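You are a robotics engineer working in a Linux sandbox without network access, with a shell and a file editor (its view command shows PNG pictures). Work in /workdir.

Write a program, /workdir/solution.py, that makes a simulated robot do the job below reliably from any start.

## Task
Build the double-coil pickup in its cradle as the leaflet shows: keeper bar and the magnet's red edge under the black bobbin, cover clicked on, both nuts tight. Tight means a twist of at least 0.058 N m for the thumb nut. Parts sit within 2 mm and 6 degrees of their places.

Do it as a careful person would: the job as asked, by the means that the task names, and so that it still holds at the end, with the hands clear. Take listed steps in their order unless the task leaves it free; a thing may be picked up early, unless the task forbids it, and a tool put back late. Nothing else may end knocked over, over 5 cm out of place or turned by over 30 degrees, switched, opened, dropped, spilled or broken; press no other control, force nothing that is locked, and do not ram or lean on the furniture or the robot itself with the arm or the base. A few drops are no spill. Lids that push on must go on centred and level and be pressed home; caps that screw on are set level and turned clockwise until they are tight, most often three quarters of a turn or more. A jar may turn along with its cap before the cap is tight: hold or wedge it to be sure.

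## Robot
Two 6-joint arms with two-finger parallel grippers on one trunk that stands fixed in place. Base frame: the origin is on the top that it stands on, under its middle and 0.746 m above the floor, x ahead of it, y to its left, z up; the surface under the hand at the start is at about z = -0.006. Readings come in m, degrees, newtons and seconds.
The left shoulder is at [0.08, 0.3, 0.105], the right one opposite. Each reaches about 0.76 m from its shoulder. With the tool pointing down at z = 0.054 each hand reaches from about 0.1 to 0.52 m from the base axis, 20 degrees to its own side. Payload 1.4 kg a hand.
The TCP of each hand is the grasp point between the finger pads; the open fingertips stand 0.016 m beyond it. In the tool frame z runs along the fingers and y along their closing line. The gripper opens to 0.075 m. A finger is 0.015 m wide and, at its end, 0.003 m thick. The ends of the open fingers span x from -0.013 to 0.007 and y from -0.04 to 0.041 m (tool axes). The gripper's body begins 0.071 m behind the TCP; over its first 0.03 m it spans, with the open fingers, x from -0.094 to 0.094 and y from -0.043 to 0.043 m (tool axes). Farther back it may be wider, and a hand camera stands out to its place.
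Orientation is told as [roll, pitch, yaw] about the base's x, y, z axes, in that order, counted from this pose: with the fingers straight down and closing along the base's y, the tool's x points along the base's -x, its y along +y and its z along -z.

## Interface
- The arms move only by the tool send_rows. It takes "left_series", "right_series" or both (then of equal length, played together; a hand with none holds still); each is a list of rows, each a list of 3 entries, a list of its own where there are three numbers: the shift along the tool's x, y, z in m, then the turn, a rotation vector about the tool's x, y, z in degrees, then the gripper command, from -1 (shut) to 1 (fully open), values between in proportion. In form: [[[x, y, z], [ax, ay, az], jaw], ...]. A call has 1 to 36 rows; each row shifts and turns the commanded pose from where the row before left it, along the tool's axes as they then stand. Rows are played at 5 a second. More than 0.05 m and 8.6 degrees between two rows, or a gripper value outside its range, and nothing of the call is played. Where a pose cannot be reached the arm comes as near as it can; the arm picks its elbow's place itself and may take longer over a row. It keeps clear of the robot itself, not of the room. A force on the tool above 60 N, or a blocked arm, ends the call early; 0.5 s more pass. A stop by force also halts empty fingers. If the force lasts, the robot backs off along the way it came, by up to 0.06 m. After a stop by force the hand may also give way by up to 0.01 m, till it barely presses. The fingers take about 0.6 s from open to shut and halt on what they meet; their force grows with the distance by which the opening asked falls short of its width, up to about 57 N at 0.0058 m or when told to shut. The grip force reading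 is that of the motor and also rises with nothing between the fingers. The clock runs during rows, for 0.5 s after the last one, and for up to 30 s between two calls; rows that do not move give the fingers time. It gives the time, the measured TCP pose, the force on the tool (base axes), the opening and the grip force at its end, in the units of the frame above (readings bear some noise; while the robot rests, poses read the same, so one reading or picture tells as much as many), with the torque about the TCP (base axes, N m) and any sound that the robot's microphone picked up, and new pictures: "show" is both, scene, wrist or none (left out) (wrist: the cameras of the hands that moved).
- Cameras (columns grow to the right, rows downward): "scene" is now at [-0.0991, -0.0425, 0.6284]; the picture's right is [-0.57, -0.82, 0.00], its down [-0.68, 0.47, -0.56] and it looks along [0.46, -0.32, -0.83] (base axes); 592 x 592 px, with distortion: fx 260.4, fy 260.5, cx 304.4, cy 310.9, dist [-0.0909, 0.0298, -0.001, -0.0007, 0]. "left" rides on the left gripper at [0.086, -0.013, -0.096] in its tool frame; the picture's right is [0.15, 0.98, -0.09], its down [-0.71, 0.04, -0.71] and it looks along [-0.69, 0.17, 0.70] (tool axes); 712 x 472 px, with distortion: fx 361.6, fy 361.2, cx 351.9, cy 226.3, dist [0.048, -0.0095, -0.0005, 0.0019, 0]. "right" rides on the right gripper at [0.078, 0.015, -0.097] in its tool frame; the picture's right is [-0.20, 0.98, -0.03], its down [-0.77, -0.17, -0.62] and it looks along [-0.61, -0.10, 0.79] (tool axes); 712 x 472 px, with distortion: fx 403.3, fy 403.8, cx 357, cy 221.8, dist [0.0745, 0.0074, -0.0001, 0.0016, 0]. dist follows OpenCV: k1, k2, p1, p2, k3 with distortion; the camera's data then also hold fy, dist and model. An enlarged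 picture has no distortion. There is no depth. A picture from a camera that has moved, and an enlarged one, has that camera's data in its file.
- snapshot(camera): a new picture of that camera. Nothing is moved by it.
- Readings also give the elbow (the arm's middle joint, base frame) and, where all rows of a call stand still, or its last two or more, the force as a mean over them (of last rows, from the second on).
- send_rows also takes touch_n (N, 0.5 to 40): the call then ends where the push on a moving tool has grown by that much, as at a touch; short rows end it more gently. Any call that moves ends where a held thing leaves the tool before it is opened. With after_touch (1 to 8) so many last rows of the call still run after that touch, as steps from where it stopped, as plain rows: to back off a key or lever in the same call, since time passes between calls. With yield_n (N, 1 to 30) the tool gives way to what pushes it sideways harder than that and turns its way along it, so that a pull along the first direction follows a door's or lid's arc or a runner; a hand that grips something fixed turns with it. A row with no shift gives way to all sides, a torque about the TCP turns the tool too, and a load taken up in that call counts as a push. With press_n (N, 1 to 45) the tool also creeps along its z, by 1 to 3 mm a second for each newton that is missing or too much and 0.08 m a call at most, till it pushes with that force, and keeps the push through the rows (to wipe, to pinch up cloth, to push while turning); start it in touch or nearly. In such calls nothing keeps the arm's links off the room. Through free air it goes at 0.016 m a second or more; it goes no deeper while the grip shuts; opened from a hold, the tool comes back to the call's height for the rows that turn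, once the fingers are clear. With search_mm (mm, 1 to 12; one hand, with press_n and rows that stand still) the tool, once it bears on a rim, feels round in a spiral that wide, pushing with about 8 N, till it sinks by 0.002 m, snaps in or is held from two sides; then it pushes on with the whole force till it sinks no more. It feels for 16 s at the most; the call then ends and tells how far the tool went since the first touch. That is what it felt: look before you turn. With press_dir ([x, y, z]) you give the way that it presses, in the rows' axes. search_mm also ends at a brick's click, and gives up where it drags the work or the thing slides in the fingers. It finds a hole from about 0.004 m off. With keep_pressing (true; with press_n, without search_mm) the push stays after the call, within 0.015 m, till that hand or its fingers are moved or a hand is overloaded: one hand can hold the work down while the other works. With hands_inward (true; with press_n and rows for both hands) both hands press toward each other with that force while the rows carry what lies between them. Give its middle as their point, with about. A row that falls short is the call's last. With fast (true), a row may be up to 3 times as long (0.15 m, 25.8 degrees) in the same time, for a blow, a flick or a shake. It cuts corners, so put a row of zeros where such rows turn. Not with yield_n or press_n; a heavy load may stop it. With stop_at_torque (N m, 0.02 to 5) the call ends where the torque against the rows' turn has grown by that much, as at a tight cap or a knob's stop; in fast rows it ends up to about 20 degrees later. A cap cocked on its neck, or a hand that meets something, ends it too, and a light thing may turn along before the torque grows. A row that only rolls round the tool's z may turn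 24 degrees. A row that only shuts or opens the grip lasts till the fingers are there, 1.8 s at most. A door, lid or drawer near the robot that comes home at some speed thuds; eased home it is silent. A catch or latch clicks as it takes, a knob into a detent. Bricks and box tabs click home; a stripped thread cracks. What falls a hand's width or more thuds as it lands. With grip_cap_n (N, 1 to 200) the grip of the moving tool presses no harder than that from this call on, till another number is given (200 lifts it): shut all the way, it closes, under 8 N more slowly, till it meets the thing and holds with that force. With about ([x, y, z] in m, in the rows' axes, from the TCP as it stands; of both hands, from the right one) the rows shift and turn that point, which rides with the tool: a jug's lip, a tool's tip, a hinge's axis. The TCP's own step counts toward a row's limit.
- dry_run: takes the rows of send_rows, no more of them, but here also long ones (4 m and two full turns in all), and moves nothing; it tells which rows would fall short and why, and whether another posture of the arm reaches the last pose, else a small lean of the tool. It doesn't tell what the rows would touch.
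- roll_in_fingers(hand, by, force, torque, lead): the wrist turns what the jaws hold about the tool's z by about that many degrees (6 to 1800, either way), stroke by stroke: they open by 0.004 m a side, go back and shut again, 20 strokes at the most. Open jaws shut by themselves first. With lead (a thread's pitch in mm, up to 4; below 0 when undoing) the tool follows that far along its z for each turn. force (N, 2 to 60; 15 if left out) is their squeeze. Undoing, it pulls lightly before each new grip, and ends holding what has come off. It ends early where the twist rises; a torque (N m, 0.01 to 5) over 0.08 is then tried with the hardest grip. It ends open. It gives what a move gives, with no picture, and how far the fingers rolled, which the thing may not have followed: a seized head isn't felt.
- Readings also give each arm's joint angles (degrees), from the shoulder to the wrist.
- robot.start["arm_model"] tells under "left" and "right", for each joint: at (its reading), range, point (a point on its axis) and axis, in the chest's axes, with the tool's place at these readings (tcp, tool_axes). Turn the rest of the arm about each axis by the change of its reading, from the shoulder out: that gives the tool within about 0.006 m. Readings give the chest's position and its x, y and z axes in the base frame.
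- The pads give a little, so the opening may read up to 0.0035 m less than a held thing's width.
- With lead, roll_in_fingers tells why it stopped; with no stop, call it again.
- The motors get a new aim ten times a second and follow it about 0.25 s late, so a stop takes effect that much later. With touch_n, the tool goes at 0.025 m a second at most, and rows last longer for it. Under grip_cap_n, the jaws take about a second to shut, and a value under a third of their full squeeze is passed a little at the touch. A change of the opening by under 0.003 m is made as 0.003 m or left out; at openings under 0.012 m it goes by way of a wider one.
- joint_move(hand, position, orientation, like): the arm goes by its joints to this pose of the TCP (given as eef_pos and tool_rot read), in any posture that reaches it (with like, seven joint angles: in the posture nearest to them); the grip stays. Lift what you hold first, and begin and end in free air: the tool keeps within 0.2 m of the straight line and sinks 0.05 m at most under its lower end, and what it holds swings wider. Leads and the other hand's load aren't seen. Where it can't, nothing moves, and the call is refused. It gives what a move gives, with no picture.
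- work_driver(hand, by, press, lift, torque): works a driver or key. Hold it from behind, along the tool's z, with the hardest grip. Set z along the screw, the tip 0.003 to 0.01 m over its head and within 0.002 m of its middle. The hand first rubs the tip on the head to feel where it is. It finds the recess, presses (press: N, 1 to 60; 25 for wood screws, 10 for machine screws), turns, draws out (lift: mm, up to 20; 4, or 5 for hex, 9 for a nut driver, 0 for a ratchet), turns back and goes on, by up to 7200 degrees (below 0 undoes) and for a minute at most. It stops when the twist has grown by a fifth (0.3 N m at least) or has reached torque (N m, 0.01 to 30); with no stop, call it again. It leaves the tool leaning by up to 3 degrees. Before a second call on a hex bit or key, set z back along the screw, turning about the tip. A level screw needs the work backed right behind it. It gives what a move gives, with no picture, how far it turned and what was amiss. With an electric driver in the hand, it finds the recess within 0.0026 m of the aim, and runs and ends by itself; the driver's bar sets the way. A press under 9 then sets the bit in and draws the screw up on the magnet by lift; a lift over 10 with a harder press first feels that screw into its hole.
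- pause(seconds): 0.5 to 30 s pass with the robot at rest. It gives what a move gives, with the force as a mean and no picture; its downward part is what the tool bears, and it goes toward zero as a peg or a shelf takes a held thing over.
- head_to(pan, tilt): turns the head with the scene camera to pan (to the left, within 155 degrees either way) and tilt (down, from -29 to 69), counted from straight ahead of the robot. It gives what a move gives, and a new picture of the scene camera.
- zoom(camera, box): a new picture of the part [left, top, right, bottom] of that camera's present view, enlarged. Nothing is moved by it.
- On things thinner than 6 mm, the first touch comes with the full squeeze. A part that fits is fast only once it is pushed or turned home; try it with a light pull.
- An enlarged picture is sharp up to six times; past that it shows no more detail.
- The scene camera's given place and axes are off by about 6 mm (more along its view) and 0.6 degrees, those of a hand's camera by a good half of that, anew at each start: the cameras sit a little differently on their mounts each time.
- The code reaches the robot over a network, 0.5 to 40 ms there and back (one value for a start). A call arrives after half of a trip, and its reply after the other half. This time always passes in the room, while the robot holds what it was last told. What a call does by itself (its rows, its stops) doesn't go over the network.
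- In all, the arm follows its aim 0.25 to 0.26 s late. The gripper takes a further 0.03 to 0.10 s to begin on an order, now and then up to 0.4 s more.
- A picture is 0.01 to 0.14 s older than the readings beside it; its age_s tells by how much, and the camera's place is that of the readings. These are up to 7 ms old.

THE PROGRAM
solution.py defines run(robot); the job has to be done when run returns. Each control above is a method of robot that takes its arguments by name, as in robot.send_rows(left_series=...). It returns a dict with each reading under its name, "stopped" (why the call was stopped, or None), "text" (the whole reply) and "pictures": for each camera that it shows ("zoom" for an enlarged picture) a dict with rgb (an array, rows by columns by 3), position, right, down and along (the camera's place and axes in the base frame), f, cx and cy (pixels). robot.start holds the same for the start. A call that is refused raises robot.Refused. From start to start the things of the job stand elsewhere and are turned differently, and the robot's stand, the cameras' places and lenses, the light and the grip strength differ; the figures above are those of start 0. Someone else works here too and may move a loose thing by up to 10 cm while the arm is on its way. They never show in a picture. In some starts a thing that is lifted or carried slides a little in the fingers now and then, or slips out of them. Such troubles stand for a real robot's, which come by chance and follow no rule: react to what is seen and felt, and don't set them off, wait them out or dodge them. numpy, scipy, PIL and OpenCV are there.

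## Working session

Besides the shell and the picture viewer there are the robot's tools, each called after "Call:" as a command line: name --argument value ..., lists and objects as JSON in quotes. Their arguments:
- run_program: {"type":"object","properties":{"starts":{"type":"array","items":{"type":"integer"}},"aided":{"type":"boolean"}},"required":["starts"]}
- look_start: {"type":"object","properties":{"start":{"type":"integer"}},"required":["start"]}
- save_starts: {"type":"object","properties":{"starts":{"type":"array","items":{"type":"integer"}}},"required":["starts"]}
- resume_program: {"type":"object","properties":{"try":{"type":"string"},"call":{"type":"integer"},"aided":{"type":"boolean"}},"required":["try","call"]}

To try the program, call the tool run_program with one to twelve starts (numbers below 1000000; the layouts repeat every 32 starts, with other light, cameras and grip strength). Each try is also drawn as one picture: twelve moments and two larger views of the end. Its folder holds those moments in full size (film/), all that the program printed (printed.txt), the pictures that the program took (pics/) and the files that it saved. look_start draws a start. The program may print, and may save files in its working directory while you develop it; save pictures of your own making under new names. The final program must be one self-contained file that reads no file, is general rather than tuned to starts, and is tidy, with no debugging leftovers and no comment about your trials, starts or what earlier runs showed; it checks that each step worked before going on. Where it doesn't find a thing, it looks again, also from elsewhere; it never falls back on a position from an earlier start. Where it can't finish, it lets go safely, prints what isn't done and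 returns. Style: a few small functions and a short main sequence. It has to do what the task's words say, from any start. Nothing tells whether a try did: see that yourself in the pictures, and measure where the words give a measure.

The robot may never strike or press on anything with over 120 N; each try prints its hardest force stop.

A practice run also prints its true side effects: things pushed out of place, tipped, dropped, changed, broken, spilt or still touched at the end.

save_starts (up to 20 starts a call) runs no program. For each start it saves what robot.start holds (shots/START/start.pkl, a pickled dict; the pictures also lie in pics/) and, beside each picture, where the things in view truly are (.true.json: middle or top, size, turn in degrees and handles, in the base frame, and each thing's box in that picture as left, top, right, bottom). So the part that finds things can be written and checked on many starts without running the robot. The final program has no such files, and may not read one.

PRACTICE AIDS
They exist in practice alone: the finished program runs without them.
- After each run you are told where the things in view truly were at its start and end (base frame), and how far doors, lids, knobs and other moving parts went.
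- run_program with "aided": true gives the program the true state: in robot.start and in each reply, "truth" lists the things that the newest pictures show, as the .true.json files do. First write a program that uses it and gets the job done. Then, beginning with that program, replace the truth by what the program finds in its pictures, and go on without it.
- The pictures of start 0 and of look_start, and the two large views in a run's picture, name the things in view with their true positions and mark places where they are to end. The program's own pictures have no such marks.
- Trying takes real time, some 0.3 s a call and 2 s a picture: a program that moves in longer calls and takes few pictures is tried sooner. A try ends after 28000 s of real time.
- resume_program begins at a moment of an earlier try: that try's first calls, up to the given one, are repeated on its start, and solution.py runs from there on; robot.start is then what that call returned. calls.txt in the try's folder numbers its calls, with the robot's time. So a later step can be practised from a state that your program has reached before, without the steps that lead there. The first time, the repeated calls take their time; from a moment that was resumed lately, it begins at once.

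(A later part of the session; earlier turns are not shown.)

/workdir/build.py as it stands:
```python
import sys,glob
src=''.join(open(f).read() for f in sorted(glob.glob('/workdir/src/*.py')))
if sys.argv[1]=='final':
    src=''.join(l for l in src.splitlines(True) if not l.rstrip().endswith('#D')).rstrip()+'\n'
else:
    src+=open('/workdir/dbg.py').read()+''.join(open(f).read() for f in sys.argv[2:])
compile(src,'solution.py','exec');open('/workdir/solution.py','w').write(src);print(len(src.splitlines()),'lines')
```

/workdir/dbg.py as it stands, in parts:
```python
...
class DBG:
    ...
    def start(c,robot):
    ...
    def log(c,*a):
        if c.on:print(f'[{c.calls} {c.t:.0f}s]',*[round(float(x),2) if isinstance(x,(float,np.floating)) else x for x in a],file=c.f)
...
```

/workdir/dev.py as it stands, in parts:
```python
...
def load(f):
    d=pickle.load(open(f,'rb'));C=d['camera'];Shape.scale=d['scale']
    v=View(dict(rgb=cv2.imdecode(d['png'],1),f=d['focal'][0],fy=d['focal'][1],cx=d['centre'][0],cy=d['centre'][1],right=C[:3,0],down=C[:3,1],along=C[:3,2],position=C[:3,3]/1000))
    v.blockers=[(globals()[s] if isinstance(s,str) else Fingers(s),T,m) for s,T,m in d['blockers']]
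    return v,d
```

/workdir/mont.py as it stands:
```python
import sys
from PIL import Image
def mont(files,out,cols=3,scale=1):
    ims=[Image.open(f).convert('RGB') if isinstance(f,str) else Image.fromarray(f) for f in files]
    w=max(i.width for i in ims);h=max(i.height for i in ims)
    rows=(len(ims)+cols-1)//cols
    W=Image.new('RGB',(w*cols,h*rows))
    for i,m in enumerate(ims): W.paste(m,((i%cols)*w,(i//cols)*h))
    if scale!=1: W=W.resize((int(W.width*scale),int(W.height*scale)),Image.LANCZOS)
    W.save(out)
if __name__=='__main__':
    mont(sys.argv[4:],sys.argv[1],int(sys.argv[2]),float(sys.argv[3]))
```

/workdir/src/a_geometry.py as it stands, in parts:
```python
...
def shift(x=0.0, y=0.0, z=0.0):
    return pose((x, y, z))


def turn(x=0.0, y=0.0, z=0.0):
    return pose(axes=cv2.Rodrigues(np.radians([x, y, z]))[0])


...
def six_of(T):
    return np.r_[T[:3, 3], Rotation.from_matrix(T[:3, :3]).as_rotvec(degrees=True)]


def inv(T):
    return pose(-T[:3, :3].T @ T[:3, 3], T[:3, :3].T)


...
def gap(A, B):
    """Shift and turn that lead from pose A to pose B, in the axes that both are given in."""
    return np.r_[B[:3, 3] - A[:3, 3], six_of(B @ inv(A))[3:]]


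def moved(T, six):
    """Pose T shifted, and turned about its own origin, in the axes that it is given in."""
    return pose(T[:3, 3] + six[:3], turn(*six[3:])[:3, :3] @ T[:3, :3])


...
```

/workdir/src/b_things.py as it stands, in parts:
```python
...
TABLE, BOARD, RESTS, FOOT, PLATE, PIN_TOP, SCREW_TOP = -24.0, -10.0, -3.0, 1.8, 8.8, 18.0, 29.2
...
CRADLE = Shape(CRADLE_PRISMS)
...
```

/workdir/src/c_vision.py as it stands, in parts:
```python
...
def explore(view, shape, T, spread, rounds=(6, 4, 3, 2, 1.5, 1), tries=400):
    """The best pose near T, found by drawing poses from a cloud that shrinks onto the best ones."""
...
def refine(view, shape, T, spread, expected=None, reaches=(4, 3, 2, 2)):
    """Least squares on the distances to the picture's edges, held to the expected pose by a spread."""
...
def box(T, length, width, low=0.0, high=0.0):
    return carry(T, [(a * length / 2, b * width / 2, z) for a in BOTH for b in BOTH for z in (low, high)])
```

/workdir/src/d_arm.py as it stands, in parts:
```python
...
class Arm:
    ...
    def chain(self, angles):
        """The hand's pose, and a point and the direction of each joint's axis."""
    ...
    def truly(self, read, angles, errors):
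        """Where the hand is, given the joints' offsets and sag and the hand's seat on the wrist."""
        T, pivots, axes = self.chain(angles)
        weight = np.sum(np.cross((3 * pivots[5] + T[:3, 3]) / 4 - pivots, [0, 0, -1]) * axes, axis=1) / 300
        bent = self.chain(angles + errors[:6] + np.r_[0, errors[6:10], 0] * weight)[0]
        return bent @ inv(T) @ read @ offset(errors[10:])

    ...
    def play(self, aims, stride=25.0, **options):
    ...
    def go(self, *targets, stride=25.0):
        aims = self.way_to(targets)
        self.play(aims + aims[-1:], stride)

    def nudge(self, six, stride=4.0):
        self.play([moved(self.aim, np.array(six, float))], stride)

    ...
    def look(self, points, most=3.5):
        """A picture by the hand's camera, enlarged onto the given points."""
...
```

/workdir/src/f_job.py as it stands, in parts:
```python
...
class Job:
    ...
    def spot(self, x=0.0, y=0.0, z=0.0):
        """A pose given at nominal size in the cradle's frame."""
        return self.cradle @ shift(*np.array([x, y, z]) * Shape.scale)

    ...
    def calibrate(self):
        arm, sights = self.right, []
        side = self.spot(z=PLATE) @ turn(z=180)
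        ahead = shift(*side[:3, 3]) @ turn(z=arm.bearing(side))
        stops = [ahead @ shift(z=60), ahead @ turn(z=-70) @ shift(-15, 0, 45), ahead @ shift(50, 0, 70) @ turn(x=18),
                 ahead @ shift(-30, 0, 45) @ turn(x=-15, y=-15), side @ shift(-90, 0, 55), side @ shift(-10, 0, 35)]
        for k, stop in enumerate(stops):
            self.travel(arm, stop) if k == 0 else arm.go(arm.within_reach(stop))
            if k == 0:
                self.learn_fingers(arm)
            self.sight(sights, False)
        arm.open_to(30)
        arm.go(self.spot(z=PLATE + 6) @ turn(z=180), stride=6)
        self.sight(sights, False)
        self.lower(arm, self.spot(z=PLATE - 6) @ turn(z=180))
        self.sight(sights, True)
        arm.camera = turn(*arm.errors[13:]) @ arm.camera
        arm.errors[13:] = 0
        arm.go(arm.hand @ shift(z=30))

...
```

```bash
cd /workdir && cat > t1.py <<'E'
exec(open('dev.py').read())
for f in sorted(glob.glob('runs/010_start23/dbg/*_[wm]*.pkl')):
    d=pickle.load(open(f,'rb'));T=d['truth']
    if '0035' in f:
        for k in T: print(k,T[k])
    b=T['pickup base plate'][0];C=shift(b['centre'][0]*1000,b['centre'][1]*1000,b['foot_top_z'][0]*1000)@turn(z=b['yaw'])
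    n={'keeper bar':'steel keeper bar','mag':'bar magnet'}.get(d['part'],d['part']);t=T[n][0]
    print(f[-16:],n,six_of(inv(C)@shift(t['centre'][0]*1000,t['centre'][1]*1000,t['foot_top_z'][0]*1000)@turn(z=t['yaw'])))
E
python3 t1.py | cut -c1-420; cat runs/010_start23/printed.txt | tail -5
```

```text
maple spacer [{'name': 'maple spacer', 'centre': [0.225, -0.188, 0.015], 'size': [0.062, 0.005, 0.003], 'yaw': -85.0, 'tilt': 0, 'foot_top_z': [0.014, 0.017]}]
steel keeper bar [{'name': 'steel keeper bar', 'centre': [0.278, -0.199, 0.015], 'size': [0.062, 0.005, 0.003], 'yaw': 77.0, 'tilt': 0, 'foot_top_z': [0.014, 0.017]}]
bar magnet [{'name': 'bar magnet', 'centre': [0.333, -0.207, 0.015], 'size': [0.06, 0.012, 0.003], 'yaw': 83.0, 'tilt': 0, 'foot_top_z': [0.014, 0.017]}]
black bobbin [{'name': 'black bobbin', 'centre': [0.205, -0.071, 0.013], 'size': [0.068, 0.018, 0.012], 'yaw': -137.0, 'tilt': 0, 'foot_top_z': [0.007, 0.018]}]
cream bobbin [{'name': 'cream bobbin', 'centre': [0.352, -0.102, 0.013], 'size': [0.068, 0.018, 0.012], 'yaw': 48.0, 'tilt': 0, 'foot_top_z': [0.007, 0.018]}]
mounting ring [{'name': 'mounting ring', 'centre': [0.198, -0.462, 0.016], 'size': [0.1, 0.05, 0.005], 'yaw': -87.0, 'tilt': 0, 'foot_top_z': [0.014, 0.019]}]
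pickup cover [{'name': 'pickup cover', 'centre': [0.31, -0.385, 0.015], 'size': [0.071, 0.04, 0.016], 'yaw': 59.0, 'tilt': 0, 'foot_top_z': [0.007, 0.023]}]
alloy jig [{'name': 'alloy jig', 'centre': [0.352, 0.257, 0.017], 'size': [0.185, 0.072, 0.02], 'yaw': -99.0, 'tilt': 0, 'foot_top_z': [0.007, 0.027]}]
control plate work board [{'name': 'control plate work board', 'centre': [0.352, 0.257, 0.007], 'size': [0.576, 0.206, 0.029], 'yaw': -99.0, 'tilt': 0, 'foot_top_z': [-0.007, 0.022]}]
double-coil pickup leaflet [{'name': 'double-coil pickup leaflet', 'centre': [0.532, -0.335, 0.125], 'size': [0.418, 0.192, 0.264], 'yaw': -90.0, 'tilt': 0, 'foot_top_z': [-0.007, 0.257]}]
green tone pot [{'name': 'green tone pot', 'centre': [0.321, 0.409, 0.03], 'size': [0.018, 0.024, 0.046], 'yaw': -99.0, 'tilt': 0, 'foot_top_z': [0.007, 0.053]}]
pickup base plate [{'name': 'pickup base plate', 'centre': [0.26, -0.325, 0.031], 'size': [0.095, 0.04, 0.029], 'yaw': -99.0, 'tilt': 0, 'foot_top_z': [0.017, 0.046]}]
humbucker work board [{'name': 'humbucker work board', 'centre': [0.26, -0.325, 0.008], 'size': [0.561, 0.201, 0.031], 'yaw': -99.0, 'tilt': 0, 'foot_top_z': [-0.007, 0.024]}]
brass control plate [{'name': 'brass control plate', 'centre': [0.435, 0.451, 0.016], 'size': [0.16, 0.037, 0.002], 'yaw': -99.0, 'tilt': 0, 'foot_top_z': [0.014, 0.017]}]
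blue volume pot [{'name': 'blue volume pot', 'centre': [0.329, 0.462, 0.03], 'size': [0.018, 0.024, 0.046], 'yaw': -99.0, 'tilt': 0, 'foot_top_z': [0.007, 0.053]}]
control plate leaflet [{'name': 'control plate leaflet', 'centre': [0.603, 0.218, 0.125], 'size': [0.418, 0.192, 0.264], 'yaw': -99.0, 'tilt': 0, 'foot_top_z': [-0.007, 0.257]}]
folded red t-shirt [{'name': 'folded red t-shirt', 'centre': [0.052, -0.762, 0.022], 'size': [0.286, 0.372, 0.02], 'yaw': -98.0, 'tilt': 0, 'foot_top_z': [0.012, 0.032]}, {'name': 'folded red t-shirt', 'centre': [0.07, -0.76, 0.002], 'size': [0.286, 0.372, 0.02], 'yaw': -100.0, 'tilt': 0, 'foot_top_z': [-0.011, 0.014]}]
large ring nut [{'name': 'large ring nut', 'centre': [0.284, 0.122, 0.018], 'size': [0.02, 0.019, 0.006], 'yaw': -99.0, 'tilt': 0, 'foot_top_z': [0.014, 0.021]}]
small silver ring nut [{'name': 'small silver ring nut', 'centre': [0.267, 0.017, 0.018], 'size': [0.016, 0.015, 0.006], 'yaw': -99.0, 'tilt': 0, 'foot_top_z': [0.014, 0.021]}]
0035_measure.pkl steel keeper bar [-127.26   -1.93   -3.      0.      0.    176.  ]
0037_measure.pkl steel keeper bar [-127.26   -1.93   -3.      0.      0.    176.  ]
g/0054_watch.pkl steel keeper bar [  0.25  11.18  26.     0.     0.   180.  ]
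g/0067_watch.pkl steel keeper bar [  0.57   9.2   19.     0.     0.   180.  ]
g/0069_watch.pkl steel keeper bar [  0.57   9.2   19.     0.     0.   180.  ]
g/0082_watch.pkl steel keeper bar [ -0.26   8.06  18.     0.     0.   180.  ]
g/0097_watch.pkl steel keeper bar [ -0.42   9.05  10.     0.     0.   180.  ]
0101_measure.pkl steel keeper bar [ -0.42   9.05   8.     0.     0.   180.  ]
0104_measure.pkl maple spacer [-130.83  -56.16   -3.      0.      0.     14.  ]
0106_measure.pkl maple spacer [-130.83  -56.16   -3.      0.      0.     14.  ]
g/0115_watch.pkl maple spacer [-1.87 -7.38 25.    0.    0.    0.  ]
g/0128_watch.pkl maple spacer [-0.57 -9.2  18.    0.    0.    0.  ]
g/0135_watch.pkl maple spacer [-0.57 -9.2  18.    0.    0.    0.  ]
g/0142_watch.pkl maple spacer [-0.72 -8.21 18.    0.    0.    0.  ]
0146_measure.pkl maple spacer [-0.52 -3.12  8.    0.    0.   -1.  ]
0149_measure.pkl bar magnet [-127.97   53.64   -3.     -0.     -0.   -178.  ]
0151_measure.pkl bar magnet [-127.97   53.64   -3.     -0.     -0.   -178.  ]
    self.play([self.aim] * 3, grip_cap_n=force)
    ~~~~~~~~~^^^^^^^^^^^^^^^^^^^^^^^^^^^^^^^^^^
  File "solution.py", line 501, in play
    raise Trouble(self.reply["stopped"])
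<run_path>.Trouble: stopped in row 2 (right hand): the held thing left the tool; the commanded pose is now the measured one
```

```bash
cd /workdir && awk '$1>=20 && $1<=52' runs/010_start23/moves.txt | sed 's/  */ /g'; python3 mont.py tmp/a.png 2 1 runs/010_start23/dbg/{0008_fingers,0031_sight,0142_watch,0151_measure}.jpg
```

```text
20 r hand [ 258.3 -336.8 56.7 -0. 0.2 81. ] lag [ 0.8 -1.5 -1. 0. 0.1 0.1] F [-0.3, -0.3, 0.4] w 30.2 0.0
21 r hand [ 257.1 -325. 27.9 -0.1 -0.1 81. ] lag [ 0.3 -1.5 1.8 -0.1 -0.1 -0. ] F [-0.1, -0.6, 1.4] w 30.2 0.1
23 r hand [ 257.6 -324.1 28.5 -0.2 -0. 81.1] lag [ 0.8 -1.1 1.5 -0.1 -0.2 0. ] F [-0.1, -0.8, 1.1] w 30.2 0.1
24 r hand [ 257.1 -323.9 27.7 -0.2 -0. 81.1] lag [ 0.7 -1.2 1.7 -0.2 -0.3 0. ] F [-0.4, -0.9, 1.2] w 30.2 0.1
25 r hand [ 256.8 -323.5 26.3 0.2 0.3 81. ] lag [ 0.5 -1. 1.3 -0.1 0.1 -0. ] F [-0.7, -1.2, 0.2] w 30.2 0.1
26 r hand [ 257.4 -323.1 25.5 0. 0.2 81.1] lag [ 1.1 -0.5 1.5 -0.2 0.1 0. ] F [5.0, -0.6, 1.7] w 30.2 0.1
27 r hand [ 256.9 -323.3 24.2 0.2 0.2 81. ] lag [ 0.9 -0.4 1.2 -0.2 0.2 -0. ] F [1.6, -0.5, 1.5] w 30.2 0.1
28 r hand [ 256.9 -323.8 23.9 -0.1 -0.2 80.9] lag [ 1. -0.6 1.9 -0.1 -0.1 -0.2] F [3.4, 0.3, 1.5] w 30.2 0.1
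29 r hand [ 256.9 -323.5 23.7 -0.1 -0.1 81.1] lag [ 1.1 -0.5 2.7 -0.2 -0.1 -0. ] F [-0.7, 0.4, 1.6] w 30.2 0.2
30 r hand [ 256.9 -323.5 23.7 -0.1 -0.1 81. ] lag [ 1.1 -0.4 3.7 -0.2 -0.2 -0.1] F [-0.4, 0.3, 2.8] w 30.2 0.3
32 r hand [ 255.5 -322.7 49.9 0.2 -0.5 81.3] lag [-0.3 0.4 -1. 0. 0.2 0. ] F [-2.8, -1.1, -0.7] w 30.2 0.0
33 r hand [ 274.5 -200.9 55.7 -0. -0.3 77.6] lag [ 1.7 -3. 2. 0.2 -0.2 0.3] F [0.9, -0.6, 2.9] w 74.6 0.0
34 r hand [ 274.1 -199.8 38.2 0. -0.1 77.6] lag [ 1.2 -1.9 4.6 0.1 -0.1 0.3] F [0.2, 0.4, 1.2] w 74.6 0.1
36 r hand [ 275.2 -199.1 20.3 -0. -0.4 77.4] lag [ 1.6 -1.6 2.4 0.1 -0.2 0.1] F [2.7, 2.2, 1.3] w 35.6 0.1
38 r hand [ 275.1 -198.2 12.5 -0. -0.7 77.5] lag [ 2.1 -0.2 1.9 0.3 -0.4 0.3] F [-0.3, -0.5, 0.6] w 15.6 0.0
39 r hand [ 271.8 -198.4 9.4 0. -0.1 77. ] lag [ 0.6 -0.5 1.3 0.2 -0.2 0. ] F [-4.7, -1.8, -0.9] w 15.6 0.0
40 r hand [ 271.9 -198.7 8.5 0. 0.2 77.1] lag [-0.5 -1.1 0. -0. 0.1 -0.1] F [-0.8, 0.0, 0.6] w 15.6 0.0
41 r hand [ 272.5 -198.3 8.5 -0.1 0. 77.3] lag [-0.9 -1.2 -1. -0.3 0.2 -0. ] F [-2.9, -1.9, -0.7] w 15.6 0.0
42 r hand [ 272.3 -197.6 8.6 -0.1 -0.1 77.3] lag [-1.7 -0.7 -1.9 -0.4 0.4 0.1] F [0.7, -0.3, -1.0] w 15.6 0.0
43 r hand [ 274.4 -197.8 9.5 -0. -0.4 77.2] lag [-0.2 -0.5 -2. -0.3 0.2 0. ] F [1.9, 2.8, 0.4] w 15.6 0.0
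44 r hand [ 274.6 -197.5 10.6 -0. -0.6 77.2] lag [ 1.2 0.1 -1. -0.1 0. -0. ] F [1.5, 1.4, 0.0] w 15.6 0.0
45 r hand [ 273.2 -198. 11.3 -0.1 -0.4 77.3] lag [ 1.1 0.1 0.5 -0.1 -0.1 0.1] F [1.1, 1.2, -0.1] w 15.6 0.0
46 r hand [ 273.1 -198.3 10.6 -0. -0.4 77.2] lag [ 1.2 -0.2 1.2 -0. -0.2 0. ] F [0.8, 1.2, 0.1] w 15.6 0.0
47 r hand [ 273.3 -197.9 10.5 -0.1 -0.5 77.3] lag [ 1.4 0. 1.9 0. -0.4 0.1] F [0.5, 0.7, 0.4] w 15.6 0.0
48 r hand [ 271.7 -198. 9.5 0.1 0.1 77.4] lag [-0. 0.1 1.6 -0.1 -0. 0.3] F [2.0, 1.5, 0.7] w 15.6 0.1
49 r hand [ 273.4 -198.2 8.8 0.2 -0.1 77.3] lag [ 0.5 -0. 0.8 -0. 0.1 0.3] F [-0.5, -0.9, -0.1] w 15.6 0.1
50 r hand [ 273.6 -198.8 9.1 -0.2 -0. 77.2] lag [ 0.9 -0.7 0.3 -0.3 0.2 0.3] F [1.5, 0.6, -1.0] w 15.6 0.1
51 r hand [ 273.6 -198.2 9. -0.1 -0.2 77.1] lag [ 1. -0.1 0.2 -0.1 0.1 0.2] F [-0.4, 0.2, 0.3] w 4.4 26.8
52 r hand [ 266.8 -326.1 56.3 -0.4 0.1 81. ] lag [ 1.5 -0.6 2.6 -0.3 -0.2 -0.2] F [0.6, 1.2, 0.6] w 4.4 26.5
```

View /workdir/tmp/a.png

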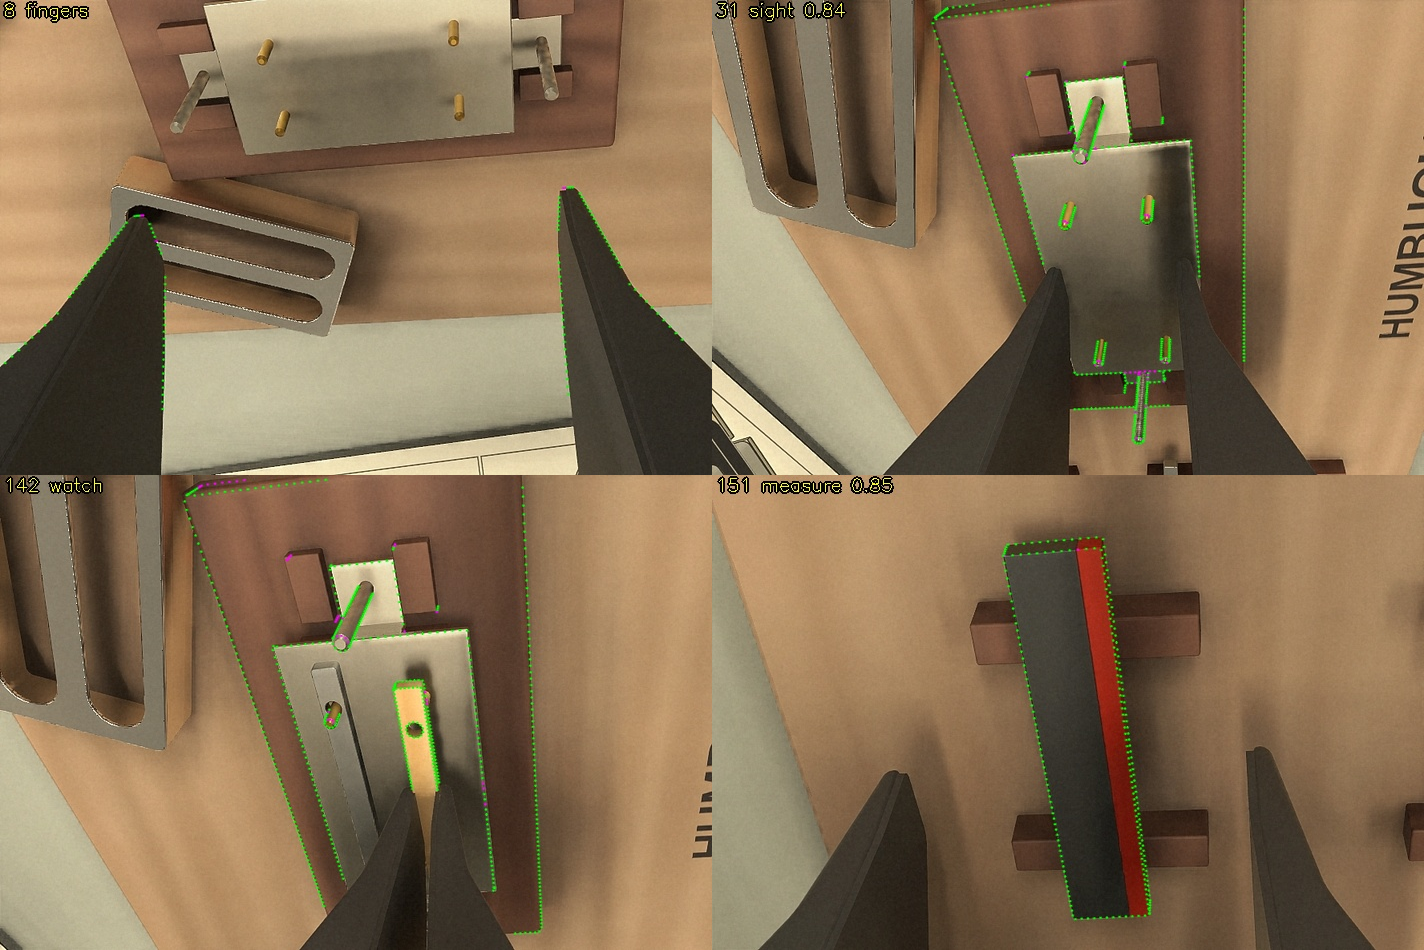

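```bash
cd /workdir && cat > e.py <<'E'
def run(robot):
    robot=DBG.start(robot);job=Job(robot);a=job.right
    def at(arm,az,r,z): return shift(*arm.pivots[0,:2])@turn(z=az)@shift(r,0,z)
    a.go(at(a,0,220,110));a.go(at(a,0,220,75)@turn(z=80))
    T0=a.aim;_,pv,ax=a.chain(a.angles);J=np.r_[np.radians(np.cross(ax,T0[:3,3]-pv)).T,ax.T]
    out=[]
    def cmd(tag,qs,**kw):
        a.play([moved(T0,J@(np.ones(6)*q)) for q in qs],**kw)
        out.append((tag,np.ones(6)*qs[-1],np.linalg.solve(J,gap(T0,a.read)),a.angles.copy(),gap(T0,a.read),a.reply['right_contact_force']))
    for q in np.r_[np.arange(0,1,.05),np.arange(1,-1,-.05),np.arange(-1,1,.05),np.arange(1,0,-.05)]: cmd('ramp',[q])
    for k in range(8): cmd('still',[0])
    for k in range(8):
        cmd('x',[-1.5,-1.5]);cmd('from-',[-1,-.5,-.2,0,0])
    for k in range(8):
        cmd('x',[1.5,1.5]);cmd('from+',[1,.5,.2,0,0])
    for k in range(8):
        s=(-1)**k;cmd('ring1',[s*(-1)**i*A for i,A in enumerate(np.linspace(1.2,0,16))])
    for k in range(8):
        s=(-1)**k;cmd('ring2',[s*(-1)**i*A for i,A in enumerate(np.linspace(.9,0,16)) for _ in (0,1)])
    pickle.dump((J,out),open('fr.pkl','wb'))
E
python3 build.py dev e.py
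```

```text
781 lines
```

Call:
run_program --starts '[23,9]'

```text
start 23: the program ran to its end; ended at 221 s after 178 calls; force stops 0; side effects: none; picture: runs/011_start23/film.png
truly, at the start (base frame, m): maple spacer middle [0.225, -0.188, 0.015], turned -85.0 degrees; steel keeper bar middle [0.278, -0.199, 0.015], turned 77.0 degrees; bar magnet middle [0.333, -0.207, 0.015], turned 83.0 degrees; black bobbin middle [0.205, -0.071, 0.013], turned -137.0 degrees; cream bobbin middle [0.352, -0.102, 0.013], turned 48.0 degrees; mounting ring middle [0.198, -0.462, 0.016], turned -87.0 degrees; pickup cover middle [0.31, -0.385, 0.015], turned 59.0 degrees; alloy jig middle [0.352, 0.257, 0.017], turned -99.0 degrees; control plate work board middle [0.352, 0.257, 0.007], turned -99.0 degrees; double-coil pickup leaflet middle [0.532, -0.335, 0.125], turned -90.0 degrees; green tone pot middle [0.321, 0.409, 0.03], turned -99.0 degrees; pickup base plate middle [0.26, -0.325, 0.031], turned -99.0 degrees; humbucker work board middle [0.26, -0.325, 0.008], turned -99.0 degrees; brass control plate middle [0.435, 0.451, 0.016], turned -99.0 degrees; blue volume pot middle [0.329, 0.462, 0.03], turned -99.0 degrees; control plate leaflet middle [0.603, 0.218, 0.125], turned -99.0 degrees
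truly, at the end (base frame, m): maple spacer middle [0.225, -0.188, 0.015], turned -85.0 degrees; steel keeper bar middle [0.278, -0.199, 0.015], turned 77.0 degrees; bar magnet middle [0.333, -0.207, 0.015], turned 83.0 degrees; black bobbin middle [0.205, -0.071, 0.013], turned -137.0 degrees; cream bobbin middle [0.352, -0.102, 0.013], turned 48.0 degrees; mounting ring middle [0.198, -0.462, 0.016], turned -87.0 degrees; pickup cover middle [0.31, -0.385, 0.015], turned 59.0 degrees; pickup base plate middle [0.26, -0.325, 0.031], turned -99.0 degrees; humbucker work board middle [0.26, -0.325, 0.008], turned -99.0 degrees; alloy jig middle [0.352, 0.257, 0.017], turned -99.0 degrees; control plate work board middle [0.352, 0.257, 0.007], turned -99.0 degrees; green tone pot middle [0.321, 0.409, 0.03], turned -99.0 degrees; brass control plate middle [0.435, 0.451, 0.016], turned -99.0 degrees; blue volume pot middle [0.329, 0.462, 0.03], turned -99.0 degrees; control plate leaflet middle [0.603, 0.218, 0.125], turned -99.0 degrees; large ring nut middle [0.284, 0.122, 0.018], turned -99.0 degrees

start 9: the program ran to its end; ended at 224 s after 178 calls; force stops 0; side effects: none; picture: runs/011_start9/film.png
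truly, at the start (base frame, m): maple spacer middle [0.221, -0.193, 0.02], turned 83.0 degrees; steel keeper bar middle [0.278, -0.201, 0.02], turned 89.0 degrees; bar magnet middle [0.331, -0.213, 0.02], turned -114.0 degrees; black bobbin middle [0.223, -0.086, 0.017], turned 76.0 degrees; cream bobbin middle [0.342, -0.052, 0.017], turned 81.0 degrees; mounting ring middle [0.191, -0.471, 0.021], turned -114.0 degrees; pickup cover middle [0.375, -0.359, 0.013], turned -99.0 degrees; alloy jig middle [0.355, 0.25, 0.021], turned -99.0 degrees; control plate work board middle [0.355, 0.25, 0.011], turned -99.0 degrees; green tone pot middle [0.323, 0.405, 0.034], turned -99.0 degrees; pickup base plate middle [0.261, -0.332, 0.036], turned -99.0 degrees; humbucker work board middle [0.261, -0.332, 0.012], turned -99.0 degrees; brass control plate middle [0.44, 0.448, 0.02], turned -99.0 degrees; double-coil pickup leaflet middle [0.51, -0.453, 0.12], turned -97.0 degrees; blue volume pot middle [0.332, 0.459, 0.034], turned -99.0 degrees; control plate leaflet middle [0.605, 0.21, 0.12], turned -99.0 degrees
truly, at the end (base frame, m): maple spacer middle [0.221, -0.193, 0.02], turned 83.0 degrees; steel keeper bar middle [0.278, -0.201, 0.02], turned 89.0 degrees; bar magnet middle [0.331, -0.213, 0.02], turned -114.0 degrees; black bobbin middle [0.223, -0.086, 0.017], turned 76.0 degrees; cream bobbin middle [0.342, -0.052, 0.017], turned 81.0 degrees; mounting ring middle [0.191, -0.471, 0.021], turned -114.0 degrees; pickup cover middle [0.375, -0.359, 0.013], turned -99.0 degrees; pickup base plate middle [0.261, -0.332, 0.036], turned -99.0 degrees; humbucker work board middle [0.261, -0.332, 0.012], turned -99.0 degrees; alloy jig middle [0.355, 0.25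, 0.021], turned -99.0 degrees; control plate work board middle [0.355, 0.25, 0.011], turned -99.0 degrees; green tone pot middle [0.323, 0.405, 0.034], turned -99.0 degrees; brass control plate middle [0.44, 0.448, 0.02], turned -99.0 degrees; blue volume pot middle [0.332, 0.459, 0.034], turned -99.0 degrees; control plate leaflet middle [0.605, 0.21, 0.12], turned -99.0 degrees; large ring nut middle [0.285, 0.113, 0.022], turned -99.0 degrees
```

```bash
cd /workdir && cat > t1.py <<'E'
exec(open('dev.py').read())
im=np.full((640,1500,3),255,np.uint8)
for r,s in enumerate((23,9)):
    J,o=pickle.load(open(f'runs/011_start{s}/fr.pkl','rb'))
    if r==0:print(J[:3])
    R=[x for x in o if x[0]=='ramp']
    for j in range(6):
        P=np.array([[125+250*j+100*x[1][j],160+320*r-100*x[2][j]] for x in R]).astype(np.int32)
        cv2.line(im,(25+250*j,260+320*r),(225+250*j,60+320*r),(200,200,200));cv2.polylines(im,[P],False,(0,0,200),1,cv2.LINE_AA)
    for tag in('still','from-','from+','ring1','ring2'):
        A=np.array([x[2] for x in o if x[0]==tag]);B=np.array([x[4] for x in o if x[0]==tag])
        print(s,tag,'q',A.mean(0),A.std(0),'xyz',B.mean(0)[:3],B.std(0)[:3])
cv2.imwrite('tmp/a.png',im)
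E
python3 t1.py
```

```text
[[ 0.   -0.51 -4.99 -4.39  0.6  -0.77]
 [ 3.84 -0.1  -0.96 -0.85 -3.12  0.15]
 [-0.   -3.42 -4.06  0.3   0.73  0.  ]]
23 still q [0.2  0.12 0.15 0.25 0.24 0.19] [0.05 0.02 0.02 0.01 0.03 0.01] xyz [-1.89 -0.34 -0.78] [0.03 0.09 0.03]
23 from- q [-0.25 -0.22 -0.03 -0.36 -0.2  -0.4 ] [0.18 0.12 0.21 0.11 0.08 0.17] xyz [ 2.02 -0.05  0.63] [1.01 0.62 0.59]
23 from+ q [ 0.    0.23  0.52 -0.04  0.18  0.07] [0.14 0.15 0.24 0.17 0.08 0.18] xyz [-2.47 -1.05 -2.79] [0.56 0.6  0.67]
23 ring1 q [-0.1  -0.02  0.23 -0.24  0.01 -0.06] [0.09 0.13 0.13 0.13 0.07 0.11] xyz [-0.07 -0.45 -0.94] [0.55 0.39 0.53]
23 ring2 q [ 0.15 -0.04  0.46 -0.43  0.04  0.1 ] [0.1  0.08 0.16 0.14 0.1  0.15] xyz [-0.43  0.37 -1.84] [0.56 0.49 0.54]
9 still q [ 0.15  0.13  0.31 -0.    0.04  0.25] [0.01 0.01 0.01 0.   0.   0.01] xyz [-1.78  0.17 -1.7 ] [0.03 0.03 0.  ]
9 from- q [-0.07 -0.29 -0.06 -0.15 -0.24 -0.23] [0.09 0.11 0.12 0.18 0.09 0.07] xyz [1.14 0.67 1.02] [0.68 0.41 0.76]
9 from+ q [0.09 0.27 0.38 0.1  0.2  0.21] [0.15 0.1  0.11 0.11 0.13 0.15] xyz [-2.48 -0.69 -2.29] [0.26 0.62 0.51]
9 ring1 q [ 0.03 -0.08  0.27 -0.13 -0.01  0.05] [0.07 0.08 0.1  0.09 0.04 0.11] xyz [-0.79  0.01 -0.86] [0.53 0.36 0.46]
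9 ring2 q [ 0.02 -0.09  0.29 -0.07 -0.03 -0.02] [0.1  0.13 0.12 0.09 0.1  0.14] xyz [-1.11 -0.05 -0.92] [0.6  0.28 0.33]
```

View /workdir/tmp/a.png

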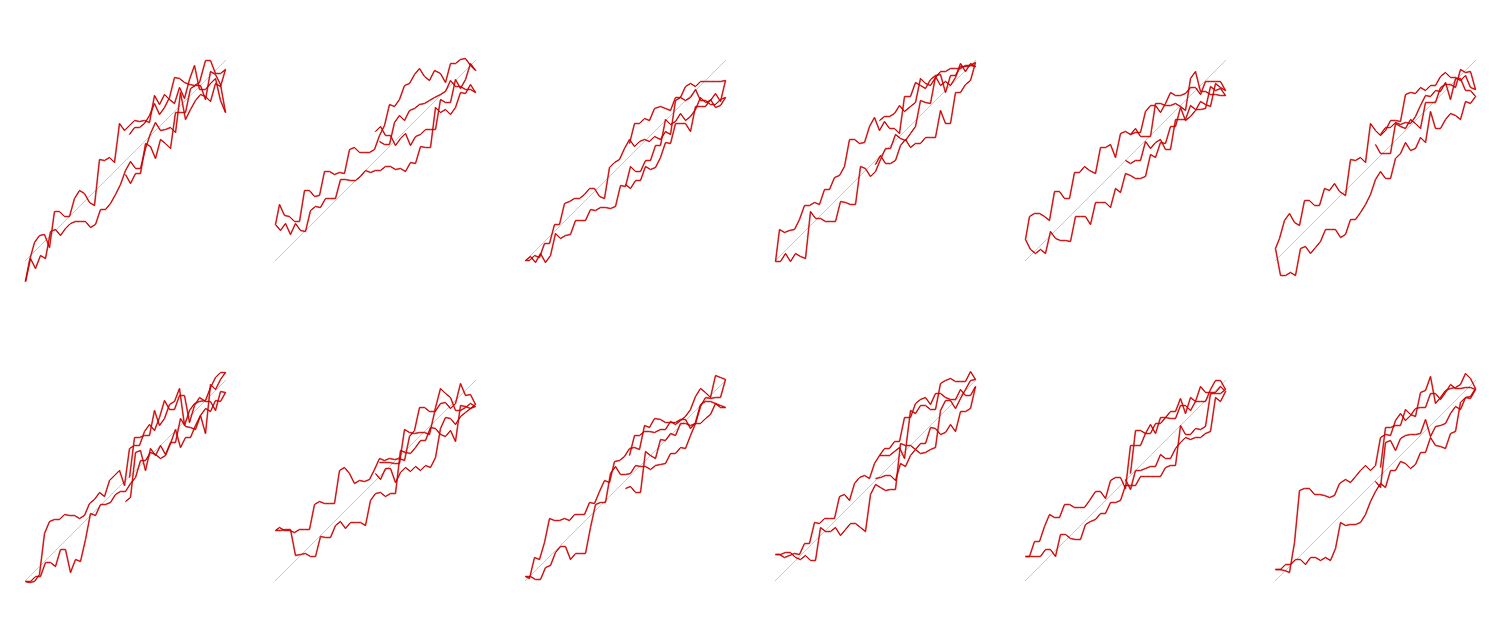

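```bash
cd /workdir && cat > e.py <<'E'
def run(robot):
    robot=DBG.start(robot);job=Job(robot);a=job.right
    def at(arm,az,r,z): return shift(*arm.pivots[0,:2])@turn(z=az)@shift(r,0,z)
    a.go(at(a,0,220,110));a.go(at(a,0,220,95)@turn(z=80))
    T0=a.aim;out=[]
    for step,n in ((.005,10),(.02,1),(.02,10),(.05,1),(.05,5),(.1,1),(.1,3),(.2,1),(.5,1),(1,1)):
        a.play([T0@shift(z=5),T0],5)
        for k in range(16):
            a.play([moved(a.aim,np.array([0,0,-step*(i+1),0,0,0])) for i in range(n)])
            out.append(((step,n),gap(a.aim,a.read),a.reply['t']))
    pickle.dump(out,open('fr.pkl','wb'))
E
python3 build.py dev e.py
```

```text
772 lines
```

Call:
run_program --starts '[23]'

```text
start 23: the program ran to its end; ended at 208 s after 172 calls; force stops 0; side effects: none; picture: runs/012_start23/film.png
truly, at the start (base frame, m): maple spacer middle [0.225, -0.188, 0.015], turned -85.0 degrees; steel keeper bar middle [0.278, -0.199, 0.015], turned 77.0 degrees; bar magnet middle [0.333, -0.207, 0.015], turned 83.0 degrees; black bobbin middle [0.205, -0.071, 0.013], turned -137.0 degrees; cream bobbin middle [0.352, -0.102, 0.013], turned 48.0 degrees; mounting ring middle [0.198, -0.462, 0.016], turned -87.0 degrees; pickup cover middle [0.31, -0.385, 0.015], turned 59.0 degrees; alloy jig middle [0.352, 0.257, 0.017], turned -99.0 degrees; control plate work board middle [0.352, 0.257, 0.007], turned -99.0 degrees; double-coil pickup leaflet middle [0.532, -0.335, 0.125], turned -90.0 degrees; green tone pot middle [0.321, 0.409, 0.03], turned -99.0 degrees; pickup base plate middle [0.26, -0.325, 0.031], turned -99.0 degrees; humbucker work board middle [0.26, -0.325, 0.008], turned -99.0 degrees; brass control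 plate middle [0.435, 0.451, 0.016], turned -99.0 degrees; blue volume pot middle [0.329, 0.462, 0.03], turned -99.0 degrees; control plate leaflet middle [0.603, 0.218, 0.125], turned -99.0 degrees
truly, at the end (base frame, m): maple spacer middle [0.225, -0.188, 0.015], turned -85.0 degrees; steel keeper bar middle [0.278, -0.199, 0.015], turned 77.0 degrees; bar magnet middle [0.333, -0.207, 0.015], turned 83.0 degrees; black bobbin middle [0.205, -0.071, 0.013], turned -137.0 degrees; cream bobbin middle [0.352, -0.102, 0.013], turned 48.0 degrees; mounting ring middle [0.198, -0.462, 0.016], turned -87.0 degrees; pickup cover middle [0.31, -0.385, 0.015], turned 59.0 degrees; pickup base plate middle [0.26, -0.325, 0.031], turned -99.0 degrees; humbucker work board middle [0.26, -0.325, 0.008], turned -99.0 degrees; alloy jig middle [0.352, 0.257, 0.017], turned -99.0 degrees; control plate work board middle [0.352, 0.257, 0.007], turned -99.0 degrees; green tone pot middle [0.321, 0.409, 0.03], turned -99.0 degrees; brass control plate middle [0.435, 0.451, 0.016], turned -99.0 degrees; blue volume pot middle [0.329, 0.462, 0.03], turned -99.0 degrees; control plate leaflet middle [0.603, 0.218, 0.125], turned -99.0 degrees; large ring nut middle [0.284, 0.122, 0.018], turned -99.0 degrees
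```

```bash
cd /workdir && cat > t1.py <<'E'
exec(open('dev.py').read())
o=pickle.load(open(sorted(glob.glob('runs/*_start23/fr.pkl'))[-1],'rb'))
for i in range(0,len(o),16):
    A=np.array([x[1] for x in o[i:i+16]]);print(o[i][0],'dt %.2f'%(o[i+1][2]-o[i][2]),'diff std',np.diff(A,axis=0).std(0),'x',A[:,0].round(1))
E
python3 t1.py
```

```text
(0.005, 10) dt 2.50 diff std [0. 0. 0. 0. 0. 0.] x [-0.2 -0.2 -0.2 -0.2 -0.2 -0.2 -0.2 -0.2 -0.2 -0.2 -0.2 -0.2 -0.2 -0.2 -0.2 -0.2]
(0.02, 1) dt 0.70 diff std [0. 0. 0. 0. 0. 0.] x [1.7 1.7 1.7 1.7 1.7 1.7 1.7 1.7 1.7 1.7 1.7 1.7 1.7 1.7 1.7 1.7]
(0.02, 10) dt 2.50 diff std [0. 0. 0. 0. 0. 0.] x [1. 1. 1. 1. 1. 1. 1. 1. 1. 1. 1. 1. 1. 1. 1. 1.]
(0.05, 1) dt 0.70 diff std [0. 0. 0. 0. 0. 0.] x [0.2 0.2 0.2 0.2 0.2 0.2 0.2 0.2 0.2 0.2 0.2 0.2 0.2 0.2 0.2 0.2]
(0.05, 5) dt 1.50 diff std [0.16 0.14 0.22 0.   0.02 0.04] x [ 0.4  0.4  0.3  0.3  0.3  0.3  0.3  0.3  0.3  0.4  0.4  0.4 -0.  -0.  -0.5 -0.5]
(0.1, 1) dt 0.70 diff std [0.25 0.16 0.38 0.01 0.06 0.04] x [ 0.6  0.5  0.2  0.7  0.6  0.6  0.6  0.6  0.6  0.6  0.6 -0.3 -0.3 -0.3 -0.3 -0.3]
(0.1, 3) dt 1.20 diff std [0.36 0.34 0.49 0.04 0.08 0.07] x [ 0.3 -0.8 -0.8 -0.7 -0.3 -0.2 -0.2 -0.2 -0.4 -0.3 -0.5 -0.5 -0.4 -0.5  0.  -0.1]
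(0.2, 1) dt 0.70 diff std [0.2  0.3  0.51 0.03 0.07 0.06] x [ 0.7  0.7  0.7  0.5  0.4  0.4  0.4  0.2  0.5 -0.2 -0.3 -0.3 -0.1 -0.2 -0.3 -0.4]
(0.5, 1) dt 0.80 diff std [0.28 0.38 0.41 0.04 0.08 0.05] x [0.5 0.4 0.3 0.1 0.6 0.5 0.5 0.5 0.5 1.  0.6 0.6 0.1 0.1 0.7 0.8]
(1, 1) dt 0.70 diff std [0.47 0.37 0.55 0.04 0.09 0.09] x [-0.3 -0.3 -0.4  0.2  0.1  0.6  0.5 -0.2 -0.3  0.7  1.2  1.3  1.   0.4  0.2  1.2]
```

```bash
cd /workdir && cat > t1.py <<'E'
exec(open('dev.py').read())
o=pickle.load(open(sorted(glob.glob('runs/*_start23/fr.pkl'))[-1],'rb'))
for i in range(0,len(o),16):
    A=np.array([x[1] for x in o[i:i+16]]);print(o[i][0],'z',A[:,2].round(1))
E
python3 t1.py
```

```text
(0.005, 10) z [0.7 0.7 0.8 0.8 0.9 0.9 1.  1.  1.1 1.1 1.2 1.2 1.3 1.3 1.4 1.4]
(0.02, 1) z [2.8 2.8 2.9 2.9 2.9 2.9 2.9 3.  3.  3.  3.  3.  3.1 3.1 3.1 3.1]
(0.02, 10) z [2.9 3.1 3.3 3.5 3.7 3.9 4.1 4.3 4.5 4.7 4.9 5.1 5.3 5.5 5.7 5.9]
(0.05, 1) z [5.5 5.5 5.6 5.6 5.7 5.7 5.8 5.8 5.9 5.9 6.  6.  6.1 6.1 6.2 6.2]
(0.05, 5) z [5.5 5.7 6.  6.2 6.5 6.7 7.  7.2 7.5 7.5 7.8 8.  7.9 8.1 7.6 7.8]
(0.1, 1) z [8.6 8.8 9.  9.  9.1 9.2 9.3 9.4 9.5 9.6 9.7 8.3 8.2 8.3 8.4 8.5]
(0.1, 3) z [8.5 7.4 7.7 7.9 8.  8.1 8.4 8.7 7.5 7.  7.3 7.6 7.9 8.1 8.2 8.5]
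(0.2, 1) z [9.5 9.7 9.9 9.6 8.7 8.9 9.1 9.4 9.9 8.8 8.9 9.1 9.2 9.4 9.5 8.4]
(0.5, 1) z [8.8 9.3 8.9 8.7 8.7 9.3 9.1 9.6 9.4 8.9 8.9 9.4 8.7 9.2 8.9 9. ]
(1, 1) z [7.5 8.1 7.5 7.5 7.6 7.5 8.5 8.2 8.  8.7 8.4 8.9 9.9 9.7 9.  9.8]
```

```bash
cd /workdir && sed -i 's/self.lower(arm, self.spot(z=PLATE - 6) @ turn(z=180))/self.lower(arm, self.spot(z=PLATE - 6) @ turn(z=180), 6)/' src/f_job.py && cat > e.py <<'E'
def run(robot):
    robot=DBG.start(robot);job=Job(robot);a=job.right
    def at(arm,az,r,z): return shift(*arm.pivots[0,:2])@turn(z=az)@shift(r,0,z)
    a.go(at(a,-100,280,110));robot.head_to(pan=-25,tilt=58);truth=dict(DBG.truth)
    def tp(t): return shift(t['centre'][0]*1000,t['centre'][1]*1000,t['foot_top_z'][0]*1000)@turn(z=t['yaw'])
    C=job.cradle=tp(truth['pickup base plate'][0]);DBG.log('true scale',truth['humbucker work board'][0]['size'][0]/.56*100)
    job.calibrate()
    a.go(job.spot(z=PLATE+14)@turn(z=180))
    for k in range(45):
        a.nudge([0,0,-.7 if k<28 else -2,0,0,0])
        view=a.look(box(job.cradle,130,72));spread = np.array([1.2, 1.2, 0.6, 0.2, 0.2, 0.4])
        fit = refine(view, CRADLE, explore(view, CRADLE, job.cradle, spread, (4, 3, 2, 1.5, 1)), spread*5, job.cradle)
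        h=a.truly(a.read,a.angles,a.errors);a.trim=gap(h,job.cradle@inv(fit.T)@a.hand)
        DBG.log('step',six_of(inv(job.cradle)@h@turn(z=180)),a.trim,'lag',gap(a.aim,a.read)[2],a.reply['right_contact_force'][2])
    a.nudge([0,0,60,0,0,0])
E
python3 build.py dev e.py
```

```text
776 lines
```

Call:
run_program --starts '[23,9]' --aided true

```text
start 23: the program ran to its end; ended at 89 s after 124 calls; force stops 0; side effects: none; picture: runs/013_start23/film.png
truly, at the start (base frame, m): maple spacer middle [0.225, -0.188, 0.015], turned -85.0 degrees; steel keeper bar middle [0.278, -0.199, 0.015], turned 77.0 degrees; bar magnet middle [0.333, -0.207, 0.015], turned 83.0 degrees; black bobbin middle [0.205, -0.071, 0.013], turned -137.0 degrees; cream bobbin middle [0.352, -0.102, 0.013], turned 48.0 degrees; mounting ring middle [0.198, -0.462, 0.016], turned -87.0 degrees; pickup cover middle [0.31, -0.385, 0.015], turned 59.0 degrees; alloy jig middle [0.352, 0.257, 0.017], turned -99.0 degrees; control plate work board middle [0.352, 0.257, 0.007], turned -99.0 degrees; double-coil pickup leaflet middle [0.532, -0.335, 0.125], turned -90.0 degrees; green tone pot middle [0.321, 0.409, 0.03], turned -99.0 degrees; pickup base plate middle [0.26, -0.325, 0.031], turned -99.0 degrees; humbucker work board middle [0.26, -0.325, 0.008], turned -99.0 degrees; brass control plate middle [0.435, 0.451, 0.016], turned -99.0 degrees; blue volume pot middle [0.329, 0.462, 0.03], turned -99.0 degrees; control plate leaflet middle [0.603, 0.218, 0.125], turned -99.0 degrees
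truly, at the end (base frame, m): maple spacer middle [0.225, -0.188, 0.015], turned -85.0 degrees; steel keeper bar middle [0.278, -0.199, 0.015], turned 77.0 degrees; bar magnet middle [0.333, -0.207, 0.015], turned 83.0 degrees; black bobbin middle [0.205, -0.071, 0.013], turned -137.0 degrees; cream bobbin middle [0.352, -0.102, 0.013], turned 48.0 degrees; mounting ring middle [0.198, -0.462, 0.016], turned -87.0 degrees; pickup cover middle [0.31, -0.385, 0.015], turned 59.0 degrees; pickup base plate middle [0.26, -0.326, 0.031], turned -99.0 degrees; humbucker work board middle [0.26, -0.325, 0.008], turned -99.0 degrees; alloy jig middle [0.352, 0.257, 0.017], turned -99.0 degrees; control plate work board middle [0.352, 0.257, 0.007], turned -99.0 degrees; green tone pot middle [0.321, 0.409, 0.03], turned -99.0 degrees; brass control plate middle [0.435, 0.451, 0.016], turned -99.0 degrees; blue volume pot middle [0.329, 0.462, 0.03], turned -99.0 degrees; control plate leaflet middle [0.603, 0.218, 0.125], turned -99.0 degrees; large ring nut middle [0.284, 0.122, 0.018], turned -99.0 degrees

start 9: the program ran to its end; ended at 89 s after 122 calls; force stops 0; side effects: none; picture: runs/013_start9/film.png
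truly, at the start (base frame, m): maple spacer middle [0.221, -0.193, 0.02], turned 83.0 degrees; steel keeper bar middle [0.278, -0.201, 0.02], turned 89.0 degrees; bar magnet middle [0.331, -0.213, 0.02], turned -114.0 degrees; black bobbin middle [0.223, -0.086, 0.017], turned 76.0 degrees; cream bobbin middle [0.342, -0.052, 0.017], turned 81.0 degrees; mounting ring middle [0.191, -0.471, 0.021], turned -114.0 degrees; pickup cover middle [0.375, -0.359, 0.013], turned -99.0 degrees; alloy jig middle [0.355, 0.25, 0.021], turned -99.0 degrees; control plate work board middle [0.355, 0.25, 0.011], turned -99.0 degrees; green tone pot middle [0.323, 0.405, 0.034], turned -99.0 degrees; pickup base plate middle [0.261, -0.332, 0.036], turned -99.0 degrees; humbucker work board middle [0.261, -0.332, 0.012], turned -99.0 degrees; brass control plate middle [0.44, 0.448, 0.02], turned -99.0 degrees; double-coil pickup leaflet middle [0.51, -0.453, 0.12], turned -97.0 degrees; blue volume pot middle [0.332, 0.459, 0.034], turned -99.0 degrees; control plate leaflet middle [0.605, 0.21, 0.12], turned -99.0 degrees
truly, at the end (base frame, m): maple spacer middle [0.221, -0.193, 0.02], turned 83.0 degrees; steel keeper bar middle [0.278, -0.201, 0.02], turned 89.0 degrees; bar magnet middle [0.331, -0.213, 0.02], turned -114.0 degrees; black bobbin middle [0.223, -0.086, 0.017], turned 76.0 degrees; cream bobbin middle [0.342, -0.052, 0.017], turned 81.0 degrees; mounting ring middle [0.191, -0.471, 0.021], turned -114.0 degrees; pickup cover middle [0.375, -0.359, 0.013], turned -99.0 degrees; pickup base plate middle [0.262, -0.333, 0.036], turned -99.0 degrees; humbucker work board middle [0.261, -0.332, 0.012], turned -99.0 degrees; alloy jig middle [0.355, 0.25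, 0.021], turned -99.0 degrees; control plate work board middle [0.355, 0.25, 0.011], turned -99.0 degrees; green tone pot middle [0.323, 0.405, 0.034], turned -99.0 degrees; brass control plate middle [0.44, 0.448, 0.02], turned -99.0 degrees; blue volume pot middle [0.332, 0.459, 0.034], turned -99.0 degrees; control plate leaflet middle [0.605, 0.21, 0.12], turned -99.0 degrees; large ring nut middle [0.285, 0.113, 0.022], turned -99.0 degrees
```

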